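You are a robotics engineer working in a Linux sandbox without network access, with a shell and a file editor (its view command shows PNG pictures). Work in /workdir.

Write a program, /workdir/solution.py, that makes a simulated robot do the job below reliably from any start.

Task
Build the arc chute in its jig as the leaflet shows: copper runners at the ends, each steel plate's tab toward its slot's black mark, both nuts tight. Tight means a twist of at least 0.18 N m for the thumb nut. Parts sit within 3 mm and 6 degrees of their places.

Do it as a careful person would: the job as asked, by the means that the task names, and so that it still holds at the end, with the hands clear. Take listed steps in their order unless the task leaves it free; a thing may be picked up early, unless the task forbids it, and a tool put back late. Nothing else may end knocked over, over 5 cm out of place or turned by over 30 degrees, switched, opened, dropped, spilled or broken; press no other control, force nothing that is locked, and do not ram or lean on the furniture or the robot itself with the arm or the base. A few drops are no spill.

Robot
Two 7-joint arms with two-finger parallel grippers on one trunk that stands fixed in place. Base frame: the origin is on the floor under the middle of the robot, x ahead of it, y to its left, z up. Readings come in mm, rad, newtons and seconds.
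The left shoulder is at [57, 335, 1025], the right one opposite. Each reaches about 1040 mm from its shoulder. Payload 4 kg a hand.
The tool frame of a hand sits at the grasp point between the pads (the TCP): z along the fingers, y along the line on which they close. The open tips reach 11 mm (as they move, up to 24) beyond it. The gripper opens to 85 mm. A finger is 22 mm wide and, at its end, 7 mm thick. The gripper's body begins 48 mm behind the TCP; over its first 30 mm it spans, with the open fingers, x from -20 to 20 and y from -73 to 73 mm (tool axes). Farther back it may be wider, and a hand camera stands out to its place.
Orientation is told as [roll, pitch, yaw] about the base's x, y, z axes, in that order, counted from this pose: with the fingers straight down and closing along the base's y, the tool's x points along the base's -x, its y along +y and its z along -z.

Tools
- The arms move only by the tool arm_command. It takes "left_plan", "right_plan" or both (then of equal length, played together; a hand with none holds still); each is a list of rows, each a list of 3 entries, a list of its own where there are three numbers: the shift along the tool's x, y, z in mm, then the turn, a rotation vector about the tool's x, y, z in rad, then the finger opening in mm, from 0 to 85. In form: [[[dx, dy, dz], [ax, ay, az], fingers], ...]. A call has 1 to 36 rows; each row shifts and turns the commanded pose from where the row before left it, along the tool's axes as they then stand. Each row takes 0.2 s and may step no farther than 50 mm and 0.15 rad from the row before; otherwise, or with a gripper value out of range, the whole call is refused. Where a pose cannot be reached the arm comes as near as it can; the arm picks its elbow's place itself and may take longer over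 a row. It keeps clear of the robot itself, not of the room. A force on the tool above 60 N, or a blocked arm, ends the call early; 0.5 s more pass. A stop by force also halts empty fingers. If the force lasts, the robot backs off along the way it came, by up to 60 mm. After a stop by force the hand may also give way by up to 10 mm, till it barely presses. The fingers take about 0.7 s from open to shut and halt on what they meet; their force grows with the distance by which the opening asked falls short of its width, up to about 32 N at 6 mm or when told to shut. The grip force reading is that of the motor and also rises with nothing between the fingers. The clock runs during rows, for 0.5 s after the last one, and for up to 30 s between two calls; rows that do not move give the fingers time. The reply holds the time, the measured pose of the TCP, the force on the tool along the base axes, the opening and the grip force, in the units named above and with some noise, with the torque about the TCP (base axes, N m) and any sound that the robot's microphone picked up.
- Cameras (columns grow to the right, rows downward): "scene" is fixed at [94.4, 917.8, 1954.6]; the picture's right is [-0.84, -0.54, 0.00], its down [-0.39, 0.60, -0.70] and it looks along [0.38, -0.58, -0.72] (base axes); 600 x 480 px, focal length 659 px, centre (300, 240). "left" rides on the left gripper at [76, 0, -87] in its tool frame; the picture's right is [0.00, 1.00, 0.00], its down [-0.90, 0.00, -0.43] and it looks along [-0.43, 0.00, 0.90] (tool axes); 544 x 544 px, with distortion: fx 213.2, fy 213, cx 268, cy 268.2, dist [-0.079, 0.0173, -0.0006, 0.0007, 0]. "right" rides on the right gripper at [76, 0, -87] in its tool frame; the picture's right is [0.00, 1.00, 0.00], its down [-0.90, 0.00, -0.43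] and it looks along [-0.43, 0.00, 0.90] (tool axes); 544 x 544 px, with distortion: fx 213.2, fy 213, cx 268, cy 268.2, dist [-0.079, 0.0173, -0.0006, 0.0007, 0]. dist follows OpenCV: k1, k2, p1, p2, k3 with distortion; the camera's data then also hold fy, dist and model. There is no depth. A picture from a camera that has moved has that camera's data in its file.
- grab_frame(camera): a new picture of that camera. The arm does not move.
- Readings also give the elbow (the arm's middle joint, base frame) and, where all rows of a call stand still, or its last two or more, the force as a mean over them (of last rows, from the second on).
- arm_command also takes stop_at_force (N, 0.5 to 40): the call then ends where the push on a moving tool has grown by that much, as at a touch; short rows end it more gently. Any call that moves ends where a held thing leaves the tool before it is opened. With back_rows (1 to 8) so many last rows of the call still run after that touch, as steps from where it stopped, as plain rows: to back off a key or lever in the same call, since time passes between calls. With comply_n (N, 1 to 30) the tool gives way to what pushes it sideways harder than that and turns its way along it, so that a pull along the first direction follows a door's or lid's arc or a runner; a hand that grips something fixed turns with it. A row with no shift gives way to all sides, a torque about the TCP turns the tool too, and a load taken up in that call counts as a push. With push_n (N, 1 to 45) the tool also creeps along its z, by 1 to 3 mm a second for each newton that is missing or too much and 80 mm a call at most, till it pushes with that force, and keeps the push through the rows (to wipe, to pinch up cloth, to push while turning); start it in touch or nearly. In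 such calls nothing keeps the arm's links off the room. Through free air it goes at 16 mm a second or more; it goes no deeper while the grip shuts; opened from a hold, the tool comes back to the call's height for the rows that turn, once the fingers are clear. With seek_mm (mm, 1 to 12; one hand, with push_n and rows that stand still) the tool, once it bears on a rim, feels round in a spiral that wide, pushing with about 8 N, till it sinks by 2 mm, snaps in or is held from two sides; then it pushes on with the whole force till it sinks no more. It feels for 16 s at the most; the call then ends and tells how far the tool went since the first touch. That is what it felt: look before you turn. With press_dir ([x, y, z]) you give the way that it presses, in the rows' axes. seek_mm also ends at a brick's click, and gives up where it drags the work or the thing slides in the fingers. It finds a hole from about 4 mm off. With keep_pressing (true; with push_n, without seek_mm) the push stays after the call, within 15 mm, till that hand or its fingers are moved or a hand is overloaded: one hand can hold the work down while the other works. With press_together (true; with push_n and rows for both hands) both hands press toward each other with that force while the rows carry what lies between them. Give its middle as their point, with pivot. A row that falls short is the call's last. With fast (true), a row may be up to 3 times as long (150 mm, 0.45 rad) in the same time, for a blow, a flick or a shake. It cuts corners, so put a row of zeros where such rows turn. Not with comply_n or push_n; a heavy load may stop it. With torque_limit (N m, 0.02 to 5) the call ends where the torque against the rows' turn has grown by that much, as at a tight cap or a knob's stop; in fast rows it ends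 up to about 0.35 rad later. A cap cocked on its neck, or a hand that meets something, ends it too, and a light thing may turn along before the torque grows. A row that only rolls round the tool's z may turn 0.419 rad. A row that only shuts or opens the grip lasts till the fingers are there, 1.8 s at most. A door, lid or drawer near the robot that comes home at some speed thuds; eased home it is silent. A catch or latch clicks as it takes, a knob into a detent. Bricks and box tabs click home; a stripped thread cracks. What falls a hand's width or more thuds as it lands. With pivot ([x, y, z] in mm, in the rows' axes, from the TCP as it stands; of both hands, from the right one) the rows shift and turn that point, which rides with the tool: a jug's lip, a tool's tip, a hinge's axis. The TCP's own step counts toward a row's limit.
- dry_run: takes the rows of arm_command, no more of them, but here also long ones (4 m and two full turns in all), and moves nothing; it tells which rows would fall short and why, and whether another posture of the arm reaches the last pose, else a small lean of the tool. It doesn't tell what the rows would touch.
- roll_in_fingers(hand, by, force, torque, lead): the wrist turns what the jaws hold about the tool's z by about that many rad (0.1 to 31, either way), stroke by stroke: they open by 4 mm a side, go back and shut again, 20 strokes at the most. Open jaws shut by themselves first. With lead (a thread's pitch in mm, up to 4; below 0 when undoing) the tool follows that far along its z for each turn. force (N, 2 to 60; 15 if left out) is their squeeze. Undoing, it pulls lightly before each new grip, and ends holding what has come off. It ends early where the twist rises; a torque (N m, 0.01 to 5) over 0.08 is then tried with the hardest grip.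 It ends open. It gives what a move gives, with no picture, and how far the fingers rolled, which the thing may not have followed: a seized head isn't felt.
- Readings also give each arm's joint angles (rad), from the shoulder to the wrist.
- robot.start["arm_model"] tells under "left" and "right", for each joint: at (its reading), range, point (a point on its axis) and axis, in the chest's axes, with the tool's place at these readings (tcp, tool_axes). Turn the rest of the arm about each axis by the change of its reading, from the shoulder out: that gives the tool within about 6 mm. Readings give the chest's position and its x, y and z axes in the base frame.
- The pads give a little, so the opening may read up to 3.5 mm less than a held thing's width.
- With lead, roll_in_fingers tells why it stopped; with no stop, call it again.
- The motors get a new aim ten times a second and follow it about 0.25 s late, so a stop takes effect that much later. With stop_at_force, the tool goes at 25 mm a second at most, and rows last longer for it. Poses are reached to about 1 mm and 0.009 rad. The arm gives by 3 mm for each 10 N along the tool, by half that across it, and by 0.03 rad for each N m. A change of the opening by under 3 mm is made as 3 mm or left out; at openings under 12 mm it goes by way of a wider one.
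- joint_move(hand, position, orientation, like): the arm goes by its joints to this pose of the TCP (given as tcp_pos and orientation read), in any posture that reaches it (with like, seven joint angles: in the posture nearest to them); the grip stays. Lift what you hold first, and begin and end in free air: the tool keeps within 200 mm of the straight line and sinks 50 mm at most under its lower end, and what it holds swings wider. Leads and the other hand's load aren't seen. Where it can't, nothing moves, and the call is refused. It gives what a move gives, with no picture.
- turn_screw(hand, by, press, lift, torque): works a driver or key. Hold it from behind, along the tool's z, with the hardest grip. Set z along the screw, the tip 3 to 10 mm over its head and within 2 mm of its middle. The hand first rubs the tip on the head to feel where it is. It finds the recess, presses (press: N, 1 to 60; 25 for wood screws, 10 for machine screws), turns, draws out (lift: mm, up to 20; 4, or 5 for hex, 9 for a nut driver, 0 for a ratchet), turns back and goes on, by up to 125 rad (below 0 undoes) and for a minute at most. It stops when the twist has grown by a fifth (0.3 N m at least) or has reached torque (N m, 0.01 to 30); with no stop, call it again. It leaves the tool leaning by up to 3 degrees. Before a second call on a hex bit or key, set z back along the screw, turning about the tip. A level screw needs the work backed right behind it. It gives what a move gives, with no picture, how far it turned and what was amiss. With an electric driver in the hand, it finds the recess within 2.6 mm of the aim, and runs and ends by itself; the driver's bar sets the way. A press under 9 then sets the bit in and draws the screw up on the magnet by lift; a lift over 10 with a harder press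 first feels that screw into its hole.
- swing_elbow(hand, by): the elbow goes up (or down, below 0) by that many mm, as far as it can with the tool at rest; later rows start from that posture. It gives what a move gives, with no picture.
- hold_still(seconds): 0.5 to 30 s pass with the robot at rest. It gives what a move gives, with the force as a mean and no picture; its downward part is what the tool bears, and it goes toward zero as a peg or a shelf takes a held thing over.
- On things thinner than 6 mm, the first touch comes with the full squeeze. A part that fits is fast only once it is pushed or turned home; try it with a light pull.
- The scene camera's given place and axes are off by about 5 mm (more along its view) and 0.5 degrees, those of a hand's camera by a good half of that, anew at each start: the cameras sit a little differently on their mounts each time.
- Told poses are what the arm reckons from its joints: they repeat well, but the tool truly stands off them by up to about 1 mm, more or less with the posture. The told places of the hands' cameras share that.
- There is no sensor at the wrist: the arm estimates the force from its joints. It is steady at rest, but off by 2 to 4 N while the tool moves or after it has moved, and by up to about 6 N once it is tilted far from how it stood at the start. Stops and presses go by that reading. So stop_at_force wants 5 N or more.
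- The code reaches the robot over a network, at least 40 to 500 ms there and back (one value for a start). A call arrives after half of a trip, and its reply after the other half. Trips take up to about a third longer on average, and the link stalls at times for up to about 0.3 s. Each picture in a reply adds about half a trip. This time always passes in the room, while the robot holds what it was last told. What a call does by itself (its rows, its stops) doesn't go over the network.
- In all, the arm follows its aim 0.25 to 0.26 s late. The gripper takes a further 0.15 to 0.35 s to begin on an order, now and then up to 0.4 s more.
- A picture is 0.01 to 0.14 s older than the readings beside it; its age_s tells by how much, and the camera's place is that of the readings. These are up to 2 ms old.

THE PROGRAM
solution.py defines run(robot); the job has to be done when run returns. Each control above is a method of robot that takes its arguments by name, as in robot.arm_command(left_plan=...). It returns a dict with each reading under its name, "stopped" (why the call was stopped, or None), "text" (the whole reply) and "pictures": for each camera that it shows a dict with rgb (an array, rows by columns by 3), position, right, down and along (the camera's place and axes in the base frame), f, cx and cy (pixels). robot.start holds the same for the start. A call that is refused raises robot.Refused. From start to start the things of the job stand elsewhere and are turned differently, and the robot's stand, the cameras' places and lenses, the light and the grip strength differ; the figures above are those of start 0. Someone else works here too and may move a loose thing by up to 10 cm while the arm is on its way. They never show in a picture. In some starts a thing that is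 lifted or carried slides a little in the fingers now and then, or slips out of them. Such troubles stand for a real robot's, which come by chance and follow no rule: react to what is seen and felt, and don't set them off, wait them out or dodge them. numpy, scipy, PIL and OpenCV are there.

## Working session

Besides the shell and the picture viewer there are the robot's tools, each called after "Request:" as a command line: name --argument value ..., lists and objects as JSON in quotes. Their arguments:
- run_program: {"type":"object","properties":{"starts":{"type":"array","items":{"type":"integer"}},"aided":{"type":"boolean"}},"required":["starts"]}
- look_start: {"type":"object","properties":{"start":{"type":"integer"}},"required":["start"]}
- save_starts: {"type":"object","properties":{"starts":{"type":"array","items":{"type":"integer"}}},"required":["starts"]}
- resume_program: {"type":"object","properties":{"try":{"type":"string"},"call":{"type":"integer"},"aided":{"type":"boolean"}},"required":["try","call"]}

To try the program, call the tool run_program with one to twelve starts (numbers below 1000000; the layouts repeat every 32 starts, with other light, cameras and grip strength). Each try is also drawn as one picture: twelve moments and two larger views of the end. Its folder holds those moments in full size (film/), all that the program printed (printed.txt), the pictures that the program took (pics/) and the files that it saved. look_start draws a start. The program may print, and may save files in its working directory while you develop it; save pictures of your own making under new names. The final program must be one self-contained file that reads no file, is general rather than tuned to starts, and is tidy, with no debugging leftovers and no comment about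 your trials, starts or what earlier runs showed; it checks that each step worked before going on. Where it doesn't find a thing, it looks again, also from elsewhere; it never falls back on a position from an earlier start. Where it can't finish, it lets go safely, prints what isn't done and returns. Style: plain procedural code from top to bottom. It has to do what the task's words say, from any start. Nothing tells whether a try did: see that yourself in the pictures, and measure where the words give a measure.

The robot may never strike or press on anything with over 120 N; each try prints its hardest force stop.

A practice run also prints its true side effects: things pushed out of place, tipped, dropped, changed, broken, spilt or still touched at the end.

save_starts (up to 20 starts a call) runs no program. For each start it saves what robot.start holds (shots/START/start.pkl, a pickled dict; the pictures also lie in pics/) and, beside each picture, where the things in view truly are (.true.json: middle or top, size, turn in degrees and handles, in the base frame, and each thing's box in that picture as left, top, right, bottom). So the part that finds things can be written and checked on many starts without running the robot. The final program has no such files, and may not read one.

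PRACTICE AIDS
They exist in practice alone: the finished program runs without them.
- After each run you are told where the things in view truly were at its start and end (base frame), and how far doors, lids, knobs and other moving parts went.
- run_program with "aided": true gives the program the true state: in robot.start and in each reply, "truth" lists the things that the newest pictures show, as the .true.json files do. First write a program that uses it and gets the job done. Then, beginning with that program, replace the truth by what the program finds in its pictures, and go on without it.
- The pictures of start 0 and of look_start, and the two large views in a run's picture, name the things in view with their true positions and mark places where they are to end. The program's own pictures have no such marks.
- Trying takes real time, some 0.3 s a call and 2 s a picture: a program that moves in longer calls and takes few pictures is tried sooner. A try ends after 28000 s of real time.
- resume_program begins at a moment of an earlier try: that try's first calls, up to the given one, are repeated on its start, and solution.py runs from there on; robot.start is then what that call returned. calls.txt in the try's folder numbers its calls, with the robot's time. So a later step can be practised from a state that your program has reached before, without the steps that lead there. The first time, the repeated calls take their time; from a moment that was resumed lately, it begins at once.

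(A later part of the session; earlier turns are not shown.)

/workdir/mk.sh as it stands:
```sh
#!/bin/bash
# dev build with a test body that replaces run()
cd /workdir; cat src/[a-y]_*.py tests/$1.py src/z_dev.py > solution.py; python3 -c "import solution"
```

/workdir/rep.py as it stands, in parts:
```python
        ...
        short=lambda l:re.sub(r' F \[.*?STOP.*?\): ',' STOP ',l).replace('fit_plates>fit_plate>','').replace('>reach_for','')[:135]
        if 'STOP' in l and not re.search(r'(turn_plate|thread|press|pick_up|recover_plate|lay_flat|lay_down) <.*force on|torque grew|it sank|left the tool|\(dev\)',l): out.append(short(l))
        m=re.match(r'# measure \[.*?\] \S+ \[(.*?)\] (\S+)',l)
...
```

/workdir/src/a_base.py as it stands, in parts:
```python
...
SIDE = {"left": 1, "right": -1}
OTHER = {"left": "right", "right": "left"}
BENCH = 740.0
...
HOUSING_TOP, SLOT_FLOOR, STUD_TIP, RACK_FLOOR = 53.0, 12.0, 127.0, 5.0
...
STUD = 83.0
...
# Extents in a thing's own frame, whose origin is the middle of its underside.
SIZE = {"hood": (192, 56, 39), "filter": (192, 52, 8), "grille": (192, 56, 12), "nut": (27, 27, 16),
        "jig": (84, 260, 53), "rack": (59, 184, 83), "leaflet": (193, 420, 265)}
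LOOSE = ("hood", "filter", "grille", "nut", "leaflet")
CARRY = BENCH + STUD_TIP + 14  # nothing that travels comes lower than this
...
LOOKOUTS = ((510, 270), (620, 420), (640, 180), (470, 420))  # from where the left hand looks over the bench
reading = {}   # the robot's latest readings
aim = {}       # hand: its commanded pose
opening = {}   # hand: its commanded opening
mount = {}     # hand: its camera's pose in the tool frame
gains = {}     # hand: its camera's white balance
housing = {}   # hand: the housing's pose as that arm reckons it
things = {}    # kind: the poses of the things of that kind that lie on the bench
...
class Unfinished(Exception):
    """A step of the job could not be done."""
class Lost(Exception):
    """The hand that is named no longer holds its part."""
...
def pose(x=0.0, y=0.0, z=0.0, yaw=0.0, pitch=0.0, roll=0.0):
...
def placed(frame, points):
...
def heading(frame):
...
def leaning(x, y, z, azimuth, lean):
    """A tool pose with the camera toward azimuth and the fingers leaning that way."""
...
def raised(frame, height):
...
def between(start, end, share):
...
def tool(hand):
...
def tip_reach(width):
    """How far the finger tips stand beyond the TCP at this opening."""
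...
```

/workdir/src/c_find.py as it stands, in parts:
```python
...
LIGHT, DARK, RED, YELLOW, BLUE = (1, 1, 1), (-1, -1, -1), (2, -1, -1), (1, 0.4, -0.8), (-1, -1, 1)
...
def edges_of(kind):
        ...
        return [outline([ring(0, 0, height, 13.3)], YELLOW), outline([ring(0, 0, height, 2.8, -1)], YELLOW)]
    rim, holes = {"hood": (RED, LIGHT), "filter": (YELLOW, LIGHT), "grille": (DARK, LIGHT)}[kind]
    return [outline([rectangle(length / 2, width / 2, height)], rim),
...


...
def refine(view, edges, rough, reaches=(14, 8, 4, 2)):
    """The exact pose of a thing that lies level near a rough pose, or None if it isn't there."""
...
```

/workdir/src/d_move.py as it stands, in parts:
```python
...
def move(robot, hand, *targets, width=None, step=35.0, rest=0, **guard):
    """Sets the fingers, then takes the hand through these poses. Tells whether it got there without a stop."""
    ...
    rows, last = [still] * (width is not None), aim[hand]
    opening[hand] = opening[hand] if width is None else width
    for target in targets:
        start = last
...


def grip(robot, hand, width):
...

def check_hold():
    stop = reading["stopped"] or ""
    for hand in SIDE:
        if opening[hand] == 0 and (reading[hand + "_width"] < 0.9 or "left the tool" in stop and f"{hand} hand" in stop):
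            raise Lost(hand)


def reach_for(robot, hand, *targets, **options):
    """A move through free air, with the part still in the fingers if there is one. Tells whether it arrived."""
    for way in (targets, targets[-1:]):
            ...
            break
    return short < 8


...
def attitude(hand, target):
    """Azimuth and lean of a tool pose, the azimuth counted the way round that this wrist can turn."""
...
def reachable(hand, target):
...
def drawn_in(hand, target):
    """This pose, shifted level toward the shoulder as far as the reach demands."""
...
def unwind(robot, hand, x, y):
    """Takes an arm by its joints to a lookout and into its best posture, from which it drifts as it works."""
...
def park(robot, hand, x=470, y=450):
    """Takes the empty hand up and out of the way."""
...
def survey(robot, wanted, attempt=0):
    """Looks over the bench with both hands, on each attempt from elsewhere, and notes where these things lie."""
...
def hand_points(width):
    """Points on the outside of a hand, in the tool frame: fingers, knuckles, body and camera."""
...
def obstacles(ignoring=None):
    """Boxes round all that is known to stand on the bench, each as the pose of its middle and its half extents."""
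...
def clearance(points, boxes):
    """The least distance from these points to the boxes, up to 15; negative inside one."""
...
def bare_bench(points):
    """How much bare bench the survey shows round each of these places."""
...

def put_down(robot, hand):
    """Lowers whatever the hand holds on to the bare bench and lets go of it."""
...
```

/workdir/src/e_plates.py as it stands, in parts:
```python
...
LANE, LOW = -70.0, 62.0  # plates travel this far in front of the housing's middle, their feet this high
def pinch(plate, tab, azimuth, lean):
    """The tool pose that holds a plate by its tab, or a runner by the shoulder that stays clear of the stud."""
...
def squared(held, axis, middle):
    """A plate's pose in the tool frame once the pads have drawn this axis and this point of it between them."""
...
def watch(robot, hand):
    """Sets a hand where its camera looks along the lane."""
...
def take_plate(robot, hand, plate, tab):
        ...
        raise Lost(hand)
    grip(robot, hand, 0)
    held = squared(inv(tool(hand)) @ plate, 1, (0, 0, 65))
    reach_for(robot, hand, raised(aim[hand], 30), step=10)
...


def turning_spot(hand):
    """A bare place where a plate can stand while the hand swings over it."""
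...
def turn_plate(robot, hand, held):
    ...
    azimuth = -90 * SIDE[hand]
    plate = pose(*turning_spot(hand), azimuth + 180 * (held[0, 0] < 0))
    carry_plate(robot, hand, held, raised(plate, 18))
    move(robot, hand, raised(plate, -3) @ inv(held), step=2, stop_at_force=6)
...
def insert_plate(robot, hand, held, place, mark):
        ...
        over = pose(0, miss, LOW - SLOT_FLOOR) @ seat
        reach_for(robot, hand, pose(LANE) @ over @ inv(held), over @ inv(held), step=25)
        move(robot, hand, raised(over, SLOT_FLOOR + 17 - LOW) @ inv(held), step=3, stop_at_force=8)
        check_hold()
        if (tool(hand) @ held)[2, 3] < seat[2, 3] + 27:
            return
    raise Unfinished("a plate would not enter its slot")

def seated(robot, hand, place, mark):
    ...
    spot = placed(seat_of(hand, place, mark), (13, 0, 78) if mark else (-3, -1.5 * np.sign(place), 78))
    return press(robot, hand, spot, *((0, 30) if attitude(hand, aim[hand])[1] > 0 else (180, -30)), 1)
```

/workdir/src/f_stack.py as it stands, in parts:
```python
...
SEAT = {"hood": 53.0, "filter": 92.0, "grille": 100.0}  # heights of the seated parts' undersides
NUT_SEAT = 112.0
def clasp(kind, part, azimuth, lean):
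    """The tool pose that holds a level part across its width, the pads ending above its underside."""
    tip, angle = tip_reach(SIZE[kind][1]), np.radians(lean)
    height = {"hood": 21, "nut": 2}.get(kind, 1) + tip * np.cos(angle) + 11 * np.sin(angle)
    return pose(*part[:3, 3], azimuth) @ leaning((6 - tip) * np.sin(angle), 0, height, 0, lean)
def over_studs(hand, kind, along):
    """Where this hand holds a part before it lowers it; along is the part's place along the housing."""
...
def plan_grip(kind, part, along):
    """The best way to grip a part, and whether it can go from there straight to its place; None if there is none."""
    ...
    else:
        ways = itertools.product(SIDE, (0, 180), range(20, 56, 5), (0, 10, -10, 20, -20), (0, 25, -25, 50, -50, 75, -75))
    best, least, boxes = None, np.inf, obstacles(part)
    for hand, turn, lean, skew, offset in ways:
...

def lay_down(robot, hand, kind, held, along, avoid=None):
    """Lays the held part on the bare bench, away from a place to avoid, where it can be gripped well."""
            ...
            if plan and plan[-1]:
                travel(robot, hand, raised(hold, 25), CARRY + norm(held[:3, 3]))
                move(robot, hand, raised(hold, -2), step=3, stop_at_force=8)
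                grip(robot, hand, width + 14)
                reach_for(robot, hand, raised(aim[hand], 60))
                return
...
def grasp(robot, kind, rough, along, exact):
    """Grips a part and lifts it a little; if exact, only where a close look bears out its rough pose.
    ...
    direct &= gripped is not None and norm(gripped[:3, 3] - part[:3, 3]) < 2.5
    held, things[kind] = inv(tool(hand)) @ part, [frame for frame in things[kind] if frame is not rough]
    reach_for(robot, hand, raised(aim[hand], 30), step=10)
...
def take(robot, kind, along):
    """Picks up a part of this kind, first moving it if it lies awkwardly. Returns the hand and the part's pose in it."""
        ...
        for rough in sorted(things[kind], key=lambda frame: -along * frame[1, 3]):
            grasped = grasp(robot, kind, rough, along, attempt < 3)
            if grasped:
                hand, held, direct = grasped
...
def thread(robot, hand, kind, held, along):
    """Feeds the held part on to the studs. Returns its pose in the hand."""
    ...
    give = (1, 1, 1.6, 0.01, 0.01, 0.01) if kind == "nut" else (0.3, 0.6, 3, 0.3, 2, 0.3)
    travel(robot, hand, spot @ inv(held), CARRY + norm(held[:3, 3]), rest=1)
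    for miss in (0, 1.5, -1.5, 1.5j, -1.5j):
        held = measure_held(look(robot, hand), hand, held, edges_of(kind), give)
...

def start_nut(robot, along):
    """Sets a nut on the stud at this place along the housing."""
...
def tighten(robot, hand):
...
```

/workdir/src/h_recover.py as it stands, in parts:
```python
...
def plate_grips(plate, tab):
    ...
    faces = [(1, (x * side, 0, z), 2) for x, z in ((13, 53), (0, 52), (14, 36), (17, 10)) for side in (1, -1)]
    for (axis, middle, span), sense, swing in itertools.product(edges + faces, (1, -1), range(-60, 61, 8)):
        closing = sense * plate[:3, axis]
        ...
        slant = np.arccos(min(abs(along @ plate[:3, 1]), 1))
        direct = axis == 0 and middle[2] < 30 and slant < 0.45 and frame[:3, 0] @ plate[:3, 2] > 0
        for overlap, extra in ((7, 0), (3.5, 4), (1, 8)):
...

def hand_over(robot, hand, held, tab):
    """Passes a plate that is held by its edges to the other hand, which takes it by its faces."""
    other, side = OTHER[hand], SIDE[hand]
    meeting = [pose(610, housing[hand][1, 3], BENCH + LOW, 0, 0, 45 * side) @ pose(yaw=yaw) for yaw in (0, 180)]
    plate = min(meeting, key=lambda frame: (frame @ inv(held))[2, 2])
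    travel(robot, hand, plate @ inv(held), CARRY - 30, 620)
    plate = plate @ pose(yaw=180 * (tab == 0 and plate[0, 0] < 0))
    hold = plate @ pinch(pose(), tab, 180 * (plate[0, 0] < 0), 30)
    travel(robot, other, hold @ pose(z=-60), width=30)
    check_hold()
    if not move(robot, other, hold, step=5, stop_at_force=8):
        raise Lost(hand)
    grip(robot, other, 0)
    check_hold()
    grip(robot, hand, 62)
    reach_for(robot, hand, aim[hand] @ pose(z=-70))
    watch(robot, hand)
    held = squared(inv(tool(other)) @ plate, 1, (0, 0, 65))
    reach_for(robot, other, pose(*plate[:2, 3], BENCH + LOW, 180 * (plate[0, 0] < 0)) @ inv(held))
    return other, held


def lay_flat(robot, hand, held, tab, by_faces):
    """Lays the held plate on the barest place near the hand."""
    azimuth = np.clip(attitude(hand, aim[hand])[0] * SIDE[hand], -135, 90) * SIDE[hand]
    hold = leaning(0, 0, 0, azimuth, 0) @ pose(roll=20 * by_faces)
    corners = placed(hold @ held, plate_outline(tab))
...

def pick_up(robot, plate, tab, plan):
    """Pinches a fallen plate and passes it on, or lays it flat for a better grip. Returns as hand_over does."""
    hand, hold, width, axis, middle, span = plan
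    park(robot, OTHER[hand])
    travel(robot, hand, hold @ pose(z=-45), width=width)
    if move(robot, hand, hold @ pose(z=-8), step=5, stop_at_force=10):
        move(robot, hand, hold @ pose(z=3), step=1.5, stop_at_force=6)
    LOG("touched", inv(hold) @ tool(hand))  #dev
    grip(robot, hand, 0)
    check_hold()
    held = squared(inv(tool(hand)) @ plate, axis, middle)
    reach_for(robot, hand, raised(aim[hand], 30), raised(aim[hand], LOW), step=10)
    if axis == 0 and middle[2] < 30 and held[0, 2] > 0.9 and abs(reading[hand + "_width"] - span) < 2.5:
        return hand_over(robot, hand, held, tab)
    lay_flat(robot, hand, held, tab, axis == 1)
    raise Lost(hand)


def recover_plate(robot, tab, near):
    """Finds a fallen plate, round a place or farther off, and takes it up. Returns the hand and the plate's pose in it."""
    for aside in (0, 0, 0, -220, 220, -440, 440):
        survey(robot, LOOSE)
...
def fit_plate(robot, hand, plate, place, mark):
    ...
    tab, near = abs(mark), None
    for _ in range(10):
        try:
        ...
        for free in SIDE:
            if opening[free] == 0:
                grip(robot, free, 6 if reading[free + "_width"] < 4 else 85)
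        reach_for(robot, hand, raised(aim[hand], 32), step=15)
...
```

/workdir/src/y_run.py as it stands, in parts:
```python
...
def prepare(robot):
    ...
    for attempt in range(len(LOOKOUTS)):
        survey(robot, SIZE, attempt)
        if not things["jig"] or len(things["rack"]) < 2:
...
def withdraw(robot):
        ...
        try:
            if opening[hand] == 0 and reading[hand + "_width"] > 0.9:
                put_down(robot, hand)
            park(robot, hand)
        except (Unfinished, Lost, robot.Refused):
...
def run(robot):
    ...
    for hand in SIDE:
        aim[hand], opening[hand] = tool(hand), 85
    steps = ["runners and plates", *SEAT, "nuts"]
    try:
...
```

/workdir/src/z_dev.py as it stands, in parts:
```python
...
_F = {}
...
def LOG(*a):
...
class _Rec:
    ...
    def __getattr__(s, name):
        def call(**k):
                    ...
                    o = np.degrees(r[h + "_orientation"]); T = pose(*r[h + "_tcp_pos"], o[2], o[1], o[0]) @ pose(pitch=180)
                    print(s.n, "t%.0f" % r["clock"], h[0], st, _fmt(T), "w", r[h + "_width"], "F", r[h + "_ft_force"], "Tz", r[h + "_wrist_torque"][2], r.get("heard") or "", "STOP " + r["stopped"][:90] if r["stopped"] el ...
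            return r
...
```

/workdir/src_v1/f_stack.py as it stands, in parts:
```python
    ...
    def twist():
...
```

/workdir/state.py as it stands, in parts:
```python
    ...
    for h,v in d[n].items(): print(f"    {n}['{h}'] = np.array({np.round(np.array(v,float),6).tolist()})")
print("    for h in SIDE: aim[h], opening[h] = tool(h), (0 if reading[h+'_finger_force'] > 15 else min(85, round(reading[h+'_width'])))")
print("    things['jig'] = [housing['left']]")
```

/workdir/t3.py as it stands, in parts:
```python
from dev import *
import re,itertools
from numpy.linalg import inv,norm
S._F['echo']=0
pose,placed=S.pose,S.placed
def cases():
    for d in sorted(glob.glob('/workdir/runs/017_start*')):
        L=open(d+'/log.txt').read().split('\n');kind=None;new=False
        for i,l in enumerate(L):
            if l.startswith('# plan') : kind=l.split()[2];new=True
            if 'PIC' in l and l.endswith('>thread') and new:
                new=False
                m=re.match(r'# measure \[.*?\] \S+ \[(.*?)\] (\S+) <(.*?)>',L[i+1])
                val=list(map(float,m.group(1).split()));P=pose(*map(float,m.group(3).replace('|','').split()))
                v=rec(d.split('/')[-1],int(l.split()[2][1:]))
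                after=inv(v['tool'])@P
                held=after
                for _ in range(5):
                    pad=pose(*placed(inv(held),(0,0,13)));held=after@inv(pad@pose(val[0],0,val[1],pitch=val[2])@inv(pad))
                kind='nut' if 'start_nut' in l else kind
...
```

View /workdir/v/a.png

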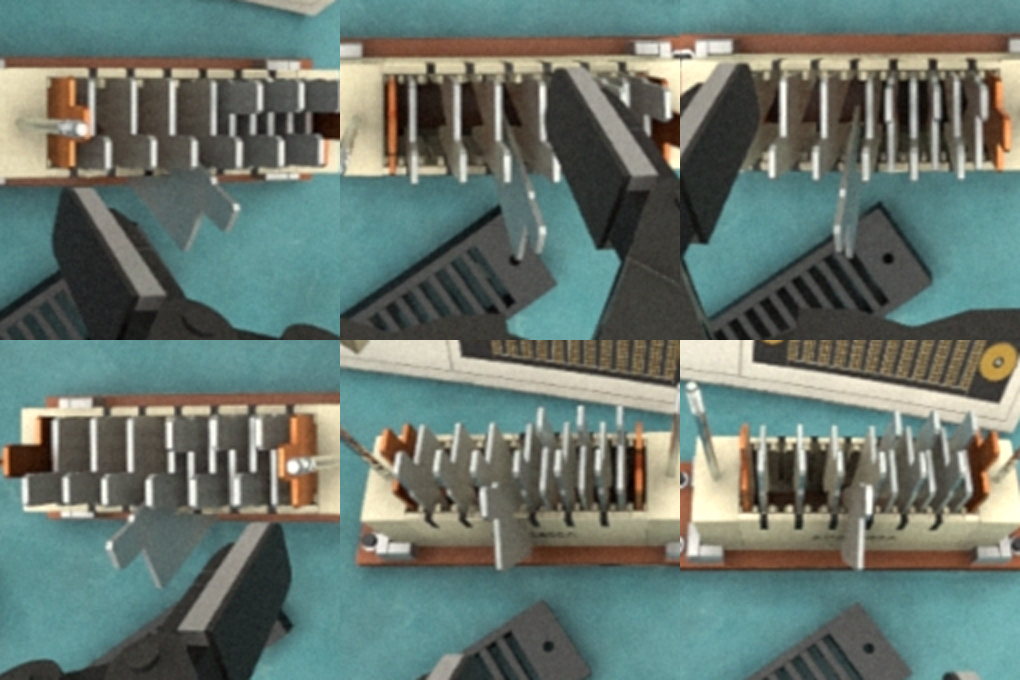

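```bash
cd /workdir; cp -r src src_v3; python3 - <<'E'
import re
def sub(f, *pairs):
    p='src/'+f; s=open(p).read()
    for a,b in zip(pairs[::2],pairs[1::2]):
        assert s.count(a)==1,(f,a,s.count(a)); s=s.replace(a,b)
    open(p,'w').write(s)
def func(f,name,new):
    p='src/'+f; s=open(p).read()
    m=re.search(r'^def '+name+r'\(.*?(?=^\n\n(?:def |# ---|@)|\n\n*\Z)',s,re.S|re.M); assert m,name
    old=m.group(0); s=s.replace(old,new.strip('\n')+('\n' if old.endswith('\n') else '')); open(p,'w').write(s)
open('ed.py','w').write('''import re
def sub(f, *pairs):
    p='/workdir/src/'+f; s=open(p).read()
    for a,b in zip(pairs[::2],pairs[1::2]):
        assert s.count(a)==1,(f,a,s.count(a)); s=s.replace(a,b)
    open(p,'w').write(s)
def func(f,name,new):
    p='/workdir/src/'+f; s=open(p).read()
    m=re.search(r'^def '+name+r'\\(.*?(?=^\\n\\n(?:def |# ---|@)|\\n\\n*\\Z)',s,re.S|re.M); assert m,name
    old=m.group(0); s=s.replace(old,new.strip('\\n')+('\\n' if old.endswith('\\n') else '')); open(p,'w').write(s)
''')
sub('a_base.py',
'''"nut": (27, 27, 16),
        "jig": (84, 260, 53),''','''"nut": (27, 27, 16),
        "nut on rim": (16, 27, 27), "stack": (56, 192, 112), "jig": (84, 260, 53),
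       ''',
'''opening = {}   # hand: its commanded opening
''','''opening = {}   # hand: its commanded opening
holding = {}   # hand: whether it has shut on a part
''')
sub('d_move.py',
'''    opening[hand] = opening[hand] if width is None else width
''','''    if width is not None:
        opening[hand], holding[hand] = width, False
''',
'''def check_hold():
    stop = reading["stopped"] or ""
    for hand in SIDE:
        if opening[hand] == 0 and (reading[hand + "_width"] < 0.9 or "left the tool" in stop and f"{hand} hand" in stop):
            raise Lost(hand)
''','''def seize(robot, hand, width=0):
    grip(robot, hand, width)
    holding[hand] = True


def check_hold():
    stop = reading["stopped"] or ""
    for hand in SIDE:
        empty = reading[hand + "_width"] < opening[hand] + 0.9 or "left the tool" in stop and f"{hand} hand" in stop
        if holding[hand] and empty:
            raise Lost(hand)
''',
'''if there is one. Tells whether it arrived."""''','''if there is one. Returns how far it fell short."""''',
'''    return short < 8
''','''    return short
''')
func('d_move.py','travel','''
def route(hand, target, height, lane):
    """Poses that lead up to this height, across no farther out than the lane, and down to the target."""
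    start, end = (raised(frame, max(height - frame[2, 3], 0)) for frame in (aim[hand], target))
    ends = [np.r_[min(frame[0, 3], lane), frame[1:3, 3], attitude(hand, frame)] for frame in (start, end)]
    count = int(max(abs(ends[1] - ends[0]) / [140, 140, 140, 30, 30])) + 1
    across = [drawn_in(hand, leaning(*values)) for values in np.linspace(*ends, count + 1)]
    far = norm(target[:2, 3] - start[:2, 3]) > 30 or count > 1
    return [start, *(across if far else []), end, target]


def travel(robot, hand, target, height=CARRY + 25, lane=740.0, **options):
    """Follows the route to a target; an arm that falls short goes again from its best posture."""
    for _ in range(2):
        if reach_for(robot, hand, *route(hand, target, height, lane), **options) < 8:
            return
        LOG("NOTE short", target, reading[hand + "_joint angles"], [v for k, v in reading.items() if "reach" in k][-1:])  #dev
        unwind(robot, hand, *LOOKOUTS[0])
        height = max(height, CARRY + 100)
    raise Unfinished(f"the {hand} arm could not reach a place")
''')
func('d_move.py','press','''
def press(robot, hand, spot, azimuth, lean, width, above=22):
    """Presses down on a spot with the finger tips. Returns how far over the spot they met something."""
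    touch = leaning(*spot, azimuth, lean) @ pose(11 * np.sign(lean), 0, -tip_reach(width))
    travel(robot, hand, raised(touch, above), touch[2, 3] + 35, width=width)
    for force in (8, 12, 20):
        move(robot, hand, raised(touch, -7), step=3, stop_at_force=force)
        height = tool(hand)[2, 3] - touch[2, 3]
        LOG("pressed", spot, True, height)  #dev
        if height < 2.5:
            break
    reach_for(robot, hand, raised(touch, above + 23))
    return height
''')
sub('d_move.py','''def put_down(robot, hand):''','''def turning_spot(hand, holds):
    """A bare place beside the jig where the hand has room for these poses, which are counted from that place."""
    side, boxes = SIDE[hand], obstacles()
    wish = placed(housing[hand], (-110, 190 * side, 0))
    places = np.array([(x, y, BENCH) for x in range(520, 680, 10) for y in range(-600, 601, 10)])
    swept = np.vstack([placed(hold, hand_points(6)) for hold in holds])
    for place in sorted(places[bare_bench(places) > 34], key=lambda place: norm(place - wish)):
        if (side * place[1] > side * wish[1] - 150 and all(reachable(hand, pose(*place, ) @ raised(hold, 60)) for hold in holds)
                and clearance(swept + place, boxes) > 12):
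            return pose(*place)
    raise Unfinished("there is no free place on the bench for turning a part")


def put_down(robot, hand):'''.replace('*place, )','*place)'))
s=open('src/e_plates.py').read()
s=re.sub(r'def turning_spot.*?\n\n\n','',s,flags=re.S,count=1); open('src/e_plates.py','w').write(s)
sub('e_plates.py',
'''    grip(robot, hand, 0)
    held = squared''','''    seize(robot, hand)
    held = squared''',
'''    plate = pose(*turning_spot(hand), azimuth + 180 * (held[0, 0] < 0))
''','''    spot = turning_spot(hand, [pinch(pose(yaw=yaw), 1, azimuth, lean) for yaw in (90, -90) for lean in (30, -30)])
    plate = spot @ pose(yaw=azimuth + 180 * (held[0, 0] < 0))
''',
'''    grip(robot, hand, 0)
    return squared''','''    seize(robot, hand)
    return squared''',
'''        reach_for(robot, hand, pose(LANE) @ over @ inv(held), over @ inv(held), step=25)
''','''        if reach_for(robot, hand, pose(LANE) @ over @ inv(held), over @ inv(held), step=25) > 3:
            unwind(robot, hand, *LOOKOUTS[0])
            continue
''',
'''        if (tool(hand) @ held)[2, 3] < seat[2, 3] + 27:
            return
''','''        plate = inv(seat) @ tool(hand) @ held
        if plate[2, 3] < 27 and norm(plate[:2, 3]) < 4:
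            return
''',
'''    return press(robot, hand, spot, *((0, 30) if attitude(hand, aim[hand])[1] > 0 else (180, -30)), 1)
''','''    azimuth, lean = (0, 30) if attitude(hand, aim[hand])[1] > 0 else (180, -30)
    return abs(press(robot, hand, spot, azimuth, lean, 1)) < 2.5
''')
sub('h_recover.py',
'range(-60, 61, 8)','range(-56, 57, 8)',
''' and slant < 0.45 and frame[:3, 0] @ plate[:3, 2] > 0''',''' and slant < 0.45''')
func('h_recover.py','hand_over','''
def hand_over(robot, hand, held, tab):
    """Passes a plate that is held by its edges to the other hand. Returns that hand and the plate's pose in it, or None."""
    other, side = OTHER[hand], SIDE[hand]
    meeting = [pose(610, housing[hand][1, 3], BENCH + LOW, 0, 0, 45 * side) @ pose(yaw=yaw) for yaw in (0, 180)]
    plate = min(meeting, key=lambda frame: (frame @ inv(held))[2, 2])
    travel(robot, hand, plate @ inv(held), CARRY - 30, 620)
    plate = plate @ pose(yaw=180 * (tab == 0 and plate[0, 0] < 0))
    hold = plate @ pinch(pose(), tab, 180 * (plate[0, 0] < 0), 30)
    travel(robot, other, hold @ pose(z=-60), width=30)
    move(robot, other, hold, step=5, stop_at_force=12)
    if norm(tool(other)[:3, 3] - hold[:3, 3]) < 3:
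        grip(robot, other, 0)
    holding[other] = opening[other] == 0 and 0.9 < reading[other + "_width"] < 4
    if not holding[other]:
        reach_for(robot, other, hold @ pose(z=-60), width=30)
        park(robot, other)
        return None
    held = squared(inv(tool(other)) @ plate, 1, (0, 0, 65))
    grip(robot, hand, 62)
    reach_for(robot, hand, aim[hand] @ pose(z=-70))
    park(robot, hand, *LOOKOUTS[0])
    reach_for(robot, other, pose(*plate[:2, 3], BENCH + LOW, 180 * (plate[0, 0] < 0)) @ inv(held))
    watch(robot, hand)
    return other, held
''')
func('h_recover.py','pick_up','''
def pick_up(robot, plate, tab, plan):
    """Pinches a fallen plate and passes it on, or lays it flat for a better grip. Returns a hand and the plate's pose in it."""
    hand, hold, width, axis, middle, span = plan
    park(robot, OTHER[hand])
    travel(robot, hand, hold @ pose(z=-45), width=width)
    if move(robot, hand, hold @ pose(z=-8), step=5, stop_at_force=12):
        move(robot, hand, hold @ pose(z=3), step=1.5, stop_at_force=8)
    LOG("touched", inv(hold) @ tool(hand))  #dev
    # A hard squeeze would push the plate's edges out from between the very tips.
    seize(robot, hand, max(span - 4, 0))
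    check_hold()
    held = squared(inv(tool(hand)) @ plate, axis, middle)
    reach_for(robot, hand, raised(aim[hand], 30), raised(aim[hand], LOW), step=10)
    fit_to_pass = axis == 0 and middle[2] < 30 and abs(held[0, 2]) > 0.9 and abs(reading[hand + "_width"] - span) < 2.5
    passed = fit_to_pass and hand_over(robot, hand, held, tab)
    if passed:
        return passed
    lay_flat(robot, hand, held, tab, axis == 1)
    raise Lost(hand)
''')
sub('h_recover.py','''            if opening[free] == 0:
''','''            if holding[free]:
''','for _ in range(10):','for _ in range(14):')
sub('y_run.py','''            if opening[hand] == 0 and reading[hand + "_width"] > 0.9:
                put_down(robot, hand)
''','''            if holding[hand] and reading[hand + "_width"] > opening[hand] + 0.9:
                put_down(robot, hand)
            holding[hand] = False
''','''        aim[hand], opening[hand] = tool(hand), 85
''','''        aim[hand], opening[hand], holding[hand] = tool(hand), 85, False
''','''        for hand in SIDE:
            tighten(robot, hand)
''','''        for hand in SIDE:
            fasten(robot, hand)
''','''        survey(robot, SIZE, attempt)''','''        survey(robot, ("jig", "rack", *LOOSE), attempt)''')
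sub('z_dev.py','''"Tz", r[h + "_wrist_torque"][2],''','''"Tz", r[h + "_wrist_torque"][2], "J" + ",".join("%.1f" % q for q in r[h + "_joint angles"]),''')
E
sed -i "s/opening\[h\] = tool(h), (0 if/opening[h], holding[h] = tool(h), (0 if/; s/round(reading\[h+'_width'\])))\")/round(reading[h+'_width']))), reading[h+'_finger_force'] > 15\")/" state.py; cat state.py; grep -n "SIZE = " -A3 src/a_base.py
```

```text
import sys,pickle,numpy as np
d=pickle.load(open(f'/workdir/runs/{sys.argv[1]}/p{int(sys.argv[2]):03d}.pkl','rb'))
print("def restore(robot):\n    reading.update(robot.start)")
for n in('mount','gains','housing'):
    for h,v in d[n].items(): print(f"    {n}['{h}'] = np.array({np.round(np.array(v,float),6).tolist()})")
print("    for h in SIDE: aim[h], opening[h], holding[h] = tool(h), (0 if reading[h+'_finger_force'] > 15 else min(85, round(reading[h+'_width']))), reading[h+'_finger_force'] > 15")
print("    things['jig'] = [housing['left']]")
26:SIZE = {"hood": (192, 56, 39), "filter": (192, 52, 8), "grille": (192, 56, 12), "nut": (27, 27, 16),
27-        "nut on rim": (16, 27, 27), "stack": (56, 192, 112), "jig": (84, 260, 53),
28-        "rack": (59, 184, 83), "leaflet": (193, 420, 265)}
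29-LOOSE = ("hood", "filter", "grille", "nut", "leaflet")
```

```bash
cd /workdir; python3 - <<'E'
from ed import *
sub('f_stack.py',
'''{"hood": 21, "nut": 2}.get(kind, 1)''','''{"hood": 21, "filter": 1, "grille": 1}.get(kind, 2)''',
'''        ways = itertools.product(SIDE, (0, 180), range(20, 56, 5), (0, 10, -10, 20, -20), (0, 25, -25, 50, -50, 75, -75))
''','''        offsets = (0, 25, -25, 50, -50, 75, -75) if kind in SEAT else [0]
        ways = itertools.product(SIDE, (0, 180), range(20, 56, 5), (0, 10, -10, 20, -20), offsets)
''',
'''def lay_down(''','''def carry_part(robot, hand, kind, held, place):
    """Takes the held part to above a place on the bench, no higher than the things on the way demand."""
    grid = np.array(list(itertools.product(np.linspace(-0.5, 0.5, 17), (-0.5, 0, 0.5), (0, 1))))
    body, boxes = np.vstack([hand_points(SIZE[kind][1]), placed(held, grid * SIZE[kind])]), obstacles()
    for height in (30, 65, 100, CARRY - BENCH):
        target = raised(place, height) @ inv(held)
        way = route(hand, target, target[2, 3], 650)
        passed = [between(*leg, share) for leg in zip(way, way[1:]) for share in (0.25, 0.5, 0.75, 1)]
        if all(clearance(placed(frame, body), boxes) > 4 for frame in passed):
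            break
    LOG("carry", kind, height)  #dev
    travel(robot, hand, target, target[2, 3], 650)


def set_down(robot, hand, kind, held, place):
    """Carries the held part to a place on the bench and opens the fingers a little."""
    carry_part(robot, hand, kind, held, place)
    reach_for(robot, hand, raised(place, 25) @ inv(held))
    move(robot, hand, raised(place, -2) @ inv(held), step=3, stop_at_force=8)
    check_hold()
    grip(robot, hand, SIZE[kind][1] + 8)


def lay_down(''',
'''                travel(robot, hand, raised(hold, 25), CARRY + norm(held[:3, 3]))
                move(robot, hand, raised(hold, -2), step=3, stop_at_force=8)
                grip(robot, hand, width + 14)
''','''                set_down(robot, hand, kind, held, place)
''',
'''    grip(robot, hand, 0)
    if abs(reading[hand + "_width"] + 1''','''    seize(robot, hand)
    if abs(reading[hand + "_width"] + 1''',
'''            grasped = grasp(robot, kind, rough, along, attempt < 3)
''','''            if kind == "nut" and right_nut(robot, rough, along):
                break
            grasped = grasp(robot, kind, rough, along, attempt < 3)
''',
'''    travel(robot, hand, spot @ inv(held), CARRY + norm(held[:3, 3]), rest=1)
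''','''    carry_part(robot, hand, kind, held, pose(-45 - SIZE[kind][1], 0, BENCH - CARRY) @ spot)
    travel(robot, hand, spot @ inv(held), (spot @ inv(held))[2, 3], rest=1)
''')
func('f_stack.py','stack','''
def bring(robot, kind, along):
    """Fetches a part and lets it go on the studs. Returns the hand, or None if the part slipped on the way there."""
    try:
        hand, held = take(robot, kind, along)
        held = thread(robot, hand, kind, held, along)
        if kind in SEAT:
            drop = (tool(hand) @ held)[2, 3] - BENCH - SEAT[kind]
            move(robot, hand, raised(aim[hand], 0.5 - drop), step=4, stop_at_force=12)
            LOG("down", kind, tool(hand) @ held)  #dev
    except Lost as lost:
        hand = lost.args[0]
        LOG("LOST", kind, tool(hand))  #dev
    arrived = norm(tool(hand)[:2, 3] - over_studs(hand, kind, along)[:2, 3]) < 40
    grip(robot, hand, SIZE[kind][1] + 14)
    reach_for(robot, hand, raised(aim[hand], 50), step=20, rest=1)
    return hand if arrived else None


def stack(robot, kind):
    """Sets the hood, the filter or the grille on the studs and presses it home."""
    for _ in range(6):
        hand = bring(robot, kind, 0)
        if hand:
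            top = placed(housing[hand], (0, 0, SEAT[kind] + SIZE[kind][2]))
            if abs(press(robot, hand, top, -90 * SIDE[hand], 35, SIZE[kind][1] - 13, STUD_TIP + 6 - SEAT[kind])) < 2.5:
                things["stack"] = things["jig"]
                return
    raise Unfinished(f"the {kind} could not be seated")
''')
s=open('src/f_stack.py').read()
s=s[:s.index('def start_nut')]+'''def nut_outline(view, rough):
    """A nut's pose, from the brass that shows round a place, and whether it stands on its rim, the hole along x."""
    x, y = np.mgrid[-32:33, -32:33]
    cells = placed(rough, np.dstack([x, y, np.full(x.shape, 15)]))
    brass = cells[kinds(colour_at(view, cells))["nut"]][:, :2]
    if len(brass) < 200:
        return None, False
    spreads, axes = np.linalg.eigh(np.cov(brass.T))
    LOG("outline", len(brass), spreads)  #dev
    return pose(*brass.mean(axis=0), BENCH, np.degrees(np.arctan2(axes[1, 0], axes[0, 0]))), spreads[1] > 1.5 * spreads[0]


def tipping(hand, on_rim):
    """Tool poses, counted from a nut's place, that grip it, swing it over by a quarter turn and set it down again."""
    before, after, shift = (13.5, 8, -3) if on_rim else (8, 13.5, 4.5)
    swing = [(before, 52), *((20, lean) for lean in np.linspace(52, -38, 10)), (after - 1, -38)]
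    return [leaning(0, 0, height, -90 * SIDE[hand], lean) @ pose(shift, 0, 2.5 - tip_reach(27)) for height, lean in swing]


def right_nut(robot, rough, along):
    """Looks and feels whether a nut lies on its rim or upside down, and if so turns it over. Tells whether it did."""
    plan = plan_grip("nut", rough, along)
    if plan is None:
        return False
    hand, azimuth, lean = plan[0], heading(rough @ plan[1]), plan[3]
    park(robot, OTHER[hand])
    travel(robot, hand, raised(clasp("nut", rough, azimuth, lean), 115), width=85, rest=1)
    nut, on_rim = nut_outline(look(robot, hand), rough)
    if nut is None:
        return False
    # Half-open tips meet an upright nut's top, but pass the boss of one that lies upside down.
    if not on_rim and press(robot, hand, placed(nut, (0, 0, SIZE["nut"][2])), azimuth, lean, 20) > -2.7:
        return False
    LOG("NOTE right", nut, on_rim)  #dev
    kind = "nut on rim" if on_rim else "nut"
    things["nut"] = [frame for frame in things["nut"] if frame is not rough]
    grasped = grasp(robot, kind, nut, along, False)
    if not grasped:
        return True
    hand, held, _ = grasped
    spot = turning_spot(hand, tipping(hand, True) + tipping(hand, False))
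    set_down(robot, hand, kind, held, spot @ pose(yaw=-90 * SIDE[hand]))
    for quarter in ([True] if on_rim else [False, True]):
        first, *swing, last = (spot @ hold for hold in tipping(hand, quarter))
        reach_for(robot, hand, raised(aim[hand], 3), *(swing[::-1] if aim[hand][2, 0] < 0 else []), first, step=5)
        seize(robot, hand)
        reach_for(robot, hand, *swing, step=5)
        move(robot, hand, last, step=1.5, stop_at_force=8)
        check_hold()
        grip(robot, hand, 34)
    reach_for(robot, hand, raised(aim[hand], 50), step=15)
    return True


def start_nut(robot, along):
    """Sets a nut on the stud at this place along the housing."""
    for _ in range(6):
        hand = bring(robot, "nut", along)
        if hand:
            nut = housing[hand] @ pose(0, along, NUT_SEAT + 5)
            if refine(look(robot, hand), edges_of("nut"), nut, (8, 4, 2)) is not None:
                return
    raise Unfinished("a nut could not be set on its stud")


def stroke(robot, hand, nut, lean, limit):
    """Grips the nut and turns it by a third of a turn, or until the twist reaches the limit. Returns the angle."""
    turns = heading(nut) + np.linspace(60, -60, 17)
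    holds = [clasp("nut", nut, turn, lean) for turn in turns]
    back = [hold for hold, turn in zip(holds[1:], turns[1:]) if turn > heading(tool(hand))]
    # The stroke is begun with open fingers, so that the joints' friction is not taken for twist.
    move(robot, hand, *back[::-1], clasp("nut", nut, turns[0] + 5, lean), holds[0], width=38, step=6)
    grip(robot, hand, 0)
    if reading[hand + "_width"] < 23:
        raise Lost(hand)
    move(robot, hand, *holds[1:], torque_limit=limit)
    LOG("stroke", turns[0] - heading(tool(hand)), limit, nut[2, 3], reading[hand + "_width"])  #dev
    return turns[0] - heading(tool(hand))


def tighten(robot, hand):
    """Runs the nut on this hand's side down to the grille and beyond, and tells whether it then withstands a twist."""
    seat = raised(over_studs(hand, "nut", STUD * SIDE[hand]), BENCH + NUT_SEAT - CARRY)
    turns = heading(seat) + np.linspace(60, -60, 5)
    lean = next(lean for lean in range(20, 60, 3)
                if all(reachable(hand, clasp("nut", raised(seat, 30), turn, lean)) for turn in turns))
    height = 6.0  # the thread's pitch is 1 mm
    for _ in range(6):
        last, firm = height < 1.5, 0
        travel(robot, hand, clasp("nut", raised(seat, 40), turns[0], lean), width=38)
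        while firm < 3 and height > -0.7 * last:
            turned = stroke(robot, hand, raised(seat, max(height, 0) + 1), lean, 0.45)
            height, firm = height - turned / 360, (firm + 1) * (turned < 50)
        tight = last and stroke(robot, hand, raised(seat, 1), lean, 0.22) < 60
        grip(robot, hand, 38)
        reach_for(robot, hand, raised(aim[hand], 45), step=20)
        if tight:
            return True
        height = max(press(robot, hand, placed(seat, (0, 0, SIZE["nut"][2])), heading(seat), 30, 1), 0)
    return False


def fasten(robot, hand):
    """Tightens the nut on this hand's side, and sets it on again if it has come off."""
    for _ in range(3):
        park(robot, OTHER[hand])
        park(robot, hand, *LOOKOUTS[0])
        try:
            if tighten(robot, hand):
                return
            break
        except Lost:
            grip(robot, hand, 38)
            start_nut(robot, STUD * SIDE[hand])
    raise Unfinished("a nut could not be made tight")


'''
open('src/f_stack.py','w').write(s)
sub('c_find.py','''    rim, holes = {''','''    if kind == "nut on rim":
        return [outline([rectangle(7, 13.3, 14)], YELLOW)]
    rim, holes = {''')
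E
./build.sh; sed -i "s/\[(turn_plate|thread/XX/" rep.py; sed -i 's/(turn_plate|thread|press|pick_up|recover_plate|lay_flat|lay_down) </(turn_plate|thread|press|pick_up|recover_plate|lay_flat|set_down|right_nut) </' rep.py; grep -n "set_down" rep.py | cut -c1-60
```

```text
1500 solution.py
8:        if 'STOP' in l and not re.search(r'(turn_plate|thr
```

```bash
cd /workdir; python3 - <<'E'
from ed import *
sub('f_stack.py','for frame in things[kind] if frame is not rough]','for frame in things.get(kind, []) if frame is not rough]',
'SIZE[kind][1] - 13, STUD_TIP','SIZE[kind][1] - 8, STUD_TIP')
E
python3 state.py 026_start33 39 > tests/nut2.py
cat >> tests/nut2.py <<'E'
_bring = bring
_rng = np.random.default_rng(5); _n = [0]
def bring(robot, kind, along):
    _n[0] += 1
    _F["drop"], _F["lo"], _F["hi"] = (_rng.uniform(60, 480) if _n[0] % 4 else None), 20, 30
    hand = _bring(robot, kind, along)
    _F["drop"] = None
    return hand
def run(robot):
    restore(robot)
    survey(robot, ("rack",)); things["stack"] = things["jig"]
    try:
        for side in SIDE.values(): start_nut(robot, STUD * side)
        for hand in SIDE: fasten(robot, hand)
    except Unfinished as e: print(e)
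    withdraw(robot)
E
./mk.sh nut2
```

```text
(no output)
```

Request:
resume_program --try "026_start33" --call 356

```text
start 33: the program ran to its end; ended at 1951 s after 472 calls; force stops 0; side effects: none; picture: runs/031_start33/film.png
truly, at the start (base frame, mm): arc runner middle [750.0, 395.0, 784.0], turned -90.0 degrees; splitter plate middle [750.0, 373.0, 784.0], turned -90.0 degrees; splitter plate middle [750.0, 351.0, 784.0], turned -90.0 degrees; splitter plate middle [750.0, 331.0, 784.0], turned -90.0 degrees; splitter plate middle [750.0, 309.0, 784.0], turned -90.0 degrees; splitter plate middle [750.0, 287.0, 784.0], turned -90.0 degrees; splitter plate middle [750.0, 265.0, 784.0], turned -90.0 degrees; splitter plate middle [750.0, -163.0, 784.0], turned -90.0 degrees; splitter plate middle [750.0, -185.0, 784.0], turned -90.0 degrees; splitter plate middle [750.0, -207.0, 784.0], turned -90.0 degrees; splitter plate middle [750.0, -231.0, 784.0], turned -90.0 degrees; splitter plate middle [750.0, -251.0, 784.0], turned -90.0 degrees; splitter plate middle [750.0, -275.0, 784.0], turned -90.0 degrees; arc runner middle [750.0, -295.0, 784.0], turned -90.0 degrees; chute hood middle [603.0, 260.0, 759.0], turned 65.0 degrees; flame filter middle [624.0, -269.0, 744.0], turned -90.0 degrees
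truly, at the end (base frame, mm): chute hood middle [725.0, 49.0, 812.0], turned -90.0 degrees; flame filter middle [725.0, 50.0, 836.0], turned -90.0 degrees; vent grille middle [724.0, 49.0, 846.0], turned 90.0 degrees; thumb nut middle [725.0, 133.0, 860.0], turned -108.0 degrees; thumb nut middle [725.0, -33.0, 860.0], turned -106.0 degrees
```

```bash
cd /workdir; python3 rep.py 031 s | cut -c1-200; grep "# outline\|# carry" runs/031_start33/log.txt | tr '\n' ' '
```

```text
== 031_start33 472 t1951
   press 0.3 -4.9 0.3 -4.6 0.4 0.4 0.2 -4.9 -5.0 0.2 0.3 0.1 -0.3 | strokes ..................1010.4...................26220 | grips 0.1 -0.0, 0.4 0.4, -0.1 -0.2, -0.1 -0.3, -0.5 -0.5, -0.1 0.3, 0.3 -
   23 SABOTAGE
   23 odd {'heard': 'thud'}
   24 LOST nut <667 135 908 | -16 -35 180>
   36 NOTE right <666 163 740 | -88 0 0> False
   78 SABOTAGE
   78 odd {'heard': 'thud'}
   79 LOST nut <643 135 907 | -17 -34 180>
   92 NOTE right <696 357 740 | 153 0 0> False
   134 SABOTAGE
   136 LOST nut <610 242 798 | -10 -35 179>
   185 SABOTAGE
   186 LOST nut <611 -109 798 | 25 -34 -179>
   201 NOTE right <590 -126 740 | -173 0 0> False
   209 SABOTAGE
   210 LOST nut <629 -169 795 | 90 -35 180>
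   226 NOTE right <630 -158 740 | -165 0 0> False
   273 SABOTAGE
   274 LOST nut <643 -36 797 | 24 -34 179>
# outline 583 [46.08 47.85] # carry nut 30 # outline 594 [46.67 49.33] # carry nut 30 # outline 581 [46.03 46.90] # carry nut 30 # outline 577 [46.03 46.92] # carry nut 30 # outline 579 [46.39 47.18] # outline 575 [45.37 46.30] # carry nut 30 # outline 582 [46.65 48.06] # carry nut 30 # outline 558 [44.07 46.17] # carry nut 30 # outline 553 [42.81 45.40] # carry nut 30 # outline 582 [45.74 47.05] # carry nut 30 # outline 578 [45.33 46.83] # carry nut 30 
```

```bash
cd /workdir; grep "# stroke\|# pressed" runs/031_start33/log.txt | tail -52 | awk '{ if ($2=="stroke") printf "%d/%s ", $3, $4; else printf "\nP%s ", $NF}'; echo; grep -n "right_nut" runs/031_start33/log.txt | sed -n 8,34p | sed 's/start_nut>bring>bring>take>//; s/ F \[.*\] Tz [^ ]*//' | cut -c1-150
```

```text
P-4.90 
P-5.00 
P0.20 
P0.30 120/0.45 120/0.45 120/0.45 120/0.45 119/0.45 120/0.45 120/0.45 120/0.45 120/0.45 119/0.45 120/0.45 120/0.45 119/0.45 120/0.45 120/0.45 120/0.45 120/0.45 119/0.45 
P0.05 108/0.45 109/0.45 110/0.45 49/0.22 119/0.45 119/0.45 119/0.45 120/0.45 120/0.45 120/0.45 119/0.45 120/0.45 120/0.45 120/0.45 120/0.45 120/0.45 120/0.45 119/0.45 120/0.45 120/0.45 120/0.45 119/0.45 
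P-0.35 117/0.45 27/0.45 60/0.45 28/0.45 27/0.45 0/0.22 
52:32 t844 l right_nut>travel>reach_for <653.4 171.3 881.8 | -19.8 -34.8 180.0> w 84.7 J0.1,0.6,-0.2,1.8,0.2,0.1,-0.0  
53:33 PIC p009 left right_nut
55:34 t847 l right_nut>press>travel>reach_for <661.7 165.1 804.1 | -20.5 -35.1 -179.7> w 19.9 J0.2,0.8,-0.1,1.9,0.2,-0.1,-0.0  
56:35 t850 l right_nut>press <662.7 165.5 776.9 | -19.7 -35.5 179.9> w 19.9 J0.2,0.8,-0.1,1.9,0.1,-0.2,-0.0  
58:36 t851 l right_nut>press>reach_for <661.6 165.2 825.4 | -20.2 -34.9 180.0> w 19.9 J0.2,0.7,-0.1,1.8,0.2,-0.0,-0.0  
61:37 t853 r right_nut>grasp>park>travel>reach_for <469.6 -449.7 1079.8 | 0.1 -25.0 180.0> w 84.7 J-0.1,-0.0,0.3,1.9,-0.2,0.9,0.5  
62:38 t856 l right_nut>grasp>travel>reach_for <656.1 164.9 881.6 | -8.7 -34.8 -179.7> w 85.0 J0.4,0.6,0.2,1.8,0.1,0.1,-0.3  
63:39 PIC p010 left right_nut>grasp
65:40 t859 l right_nut>grasp>reach_for <655.8 164.4 812.6 | -8.4 -35.0 179.8> w 49.3 J0.4,0.7,0.2,1.9,0.1,-0.1,-0.3  
66:41 t861 l right_nut>grasp <656.0 165.8 767.4 | -8.4 -35.0 179.8> w 49.3 J0.4,0.8,0.2,1.9,0.1,-0.2,-0.3  
67:42 t863 l right_nut>grasp>seize>grip <656.0 165.7 767.4 | -8.4 -35.0 179.8> w 25.9 J0.4,0.8,0.2,1.9,0.1,-0.2,-0.3  
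68:43 PIC p011 left right_nut>grasp
71:44 t864 l right_nut>grasp>reach_for <655.7 166.2 797.1 | -8.4 -35.0 179.8> w 25.9 J0.4,0.8,0.2,1.9,0.1,-0.1,-0.3  
73:45 t868 l right_nut>set_down>carry_part>travel>reach_for <620.3 249.8 797.9 | -89.7 -34.6 -179.9> w 25.9 J-0.7,1.4,-1.3,1.4,0.7,1.0,1.2  
74:46 t869 l right_nut>set_down>reach_for <620.8 250.3 792.1 | -89.9 -35.2 179.7> w 25.9 J-0.7,1.4,-1.3,1.4,0.7,1.1,1.2  
75:47 t872 l right_nut>set_down <620.2 249.5 767.4 | -90.0 -35.3 179.8> w 25.9 J-0.7,1.4,-1.3,1.4,0.8,1.0,1.2  
76:48 t873 l right_nut>set_down>grip <620.2 249.4 767.4 | -89.9 -35.2 179.7> w 35.3 J-0.7,1.4,-1.3,1.4,0.8,1.0,1.2  
77:49 t875 l right_nut>reach_for <619.9 254.3 763.1 | -89.8 -51.9 179.8> w 35.3 J-0.8,1.6,-1.4,1.3,0.6,1.1,1.4  
78:50 t876 l right_nut>seize>grip <620.3 254.3 763.4 | -89.8 -51.9 179.9> w 25.9 J-0.8,1.6,-1.4,1.3,0.6,1.1,1.4  
79:51 t881 l right_nut>reach_for <620.0 223.0 773.3 | -90.3 38.2 -180.0> w 25.9 J0.2,1.2,-0.6,1.1,1.1,1.6,0.6  
80:52 t883 l right_nut <619.9 223.3 767.8 | -90.2 38.1 -179.9> w 25.9 J0.2,1.2,-0.6,1.1,1.1,1.6,0.6  
81:53 t885 l right_nut>grip <619.8 223.3 767.8 | -90.3 38.0 -179.9> w 33.9 J0.2,1.2,-0.6,1.1,1.1,1.6,0.6  
82:54 t890 l right_nut>reach_for <620.5 258.5 763.1 | -89.7 -52.3 180.0> w 33.9 J-0.8,1.6,-1.4,1.3,0.6,1.1,1.5  
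83:55 t891 l right_nut>seize>grip <620.2 259.4 763.6 | -89.8 -52.4 180.0> w 25.9 J-0.8,1.6,-1.4,1.3,0.6,1.1,1.5  
84:56 t896 l right_nut>reach_for <619.6 229.6 777.7 | -90.0 38.4 179.8> w 25.9 J0.2,1.2,-0.6,1.1,1.1,1.6,0.6  
85:57 t898 l right_nut <619.5 229.4 768.5 | -89.7 38.3 -179.9> w 25.9 J0.2,1.2,-0.6,1.1,1.1,1.6,0.6  STOP stopped in row 9 (left hand): the force on t
86:58 t900 l right_nut>grip <619.5 229.4 768.5 | -89.7 38.3 -179.9> w 34.3 J0.2,1.2,-0.6,1.1,1.1,1.6,0.6  
```

```bash
cd /workdir; python3 - <<'E'
from ed import *
sub('f_stack.py','lean, 0.22) < 60','lean, 0.22) < 100')
func('f_stack.py','fasten','''
def fasten(robot, hand):
    """Tightens the nut on this hand's side, setting it on again if it has come off. Tells whether it is tight."""
    for _ in range(3):
        park(robot, OTHER[hand])
        park(robot, hand, *LOOKOUTS[0])
        try:
            return tighten(robot, hand)
        except Lost:
            grip(robot, hand, 38)
            start_nut(robot, STUD * SIDE[hand])
    return False
''')
sub('y_run.py','''        for hand in SIDE:
            fasten(robot, hand)
''','''        loose = [hand for hand in SIDE if not fasten(robot, hand)]
        if loose:
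            raise Unfinished(f"the {' and the '.join(loose)} nut could not be made tight")
''')
E
cat > tests/all.py <<'E'
_fit, _bring, _tipping = fit_plate, bring, tipping
_rng, _seen = [], set()
def _dice(robot):
    if not _rng: _rng.append(np.random.default_rng(int(robot.start["pictures"]["scene"]["rgb"].sum()) + SEED))
    return _rng[0]
def fit_plate(robot, hand, plate, place, mark):
    r = _dice(robot); _F["lo"], _F["hi"] = 0, 4
    far = 30 + 100 + abs(plate[1, 3] - housing[hand][1, 3]) + abs(place) + 75
    _F["drop"] = None if r.random() > CHANCE else r.uniform(25, far)
    _fit(robot, hand, plate, place, mark)
    _F["drop"] = None
def bring(robot, kind, along):
    r = _dice(robot); _F["lo"], _F["hi"] = 20, 60
    _F["drop"] = r.uniform(25, 420) if (kind, along) not in _seen and r.random() < TOP else None
    _seen.add((kind, along))
    hand = _bring(robot, kind, along)
    _F["drop"] = None
    return hand
SEED, CHANCE, TOP = 0, 0.12, 0.6
E
./mk.sh all
```

```text
(no output)
```

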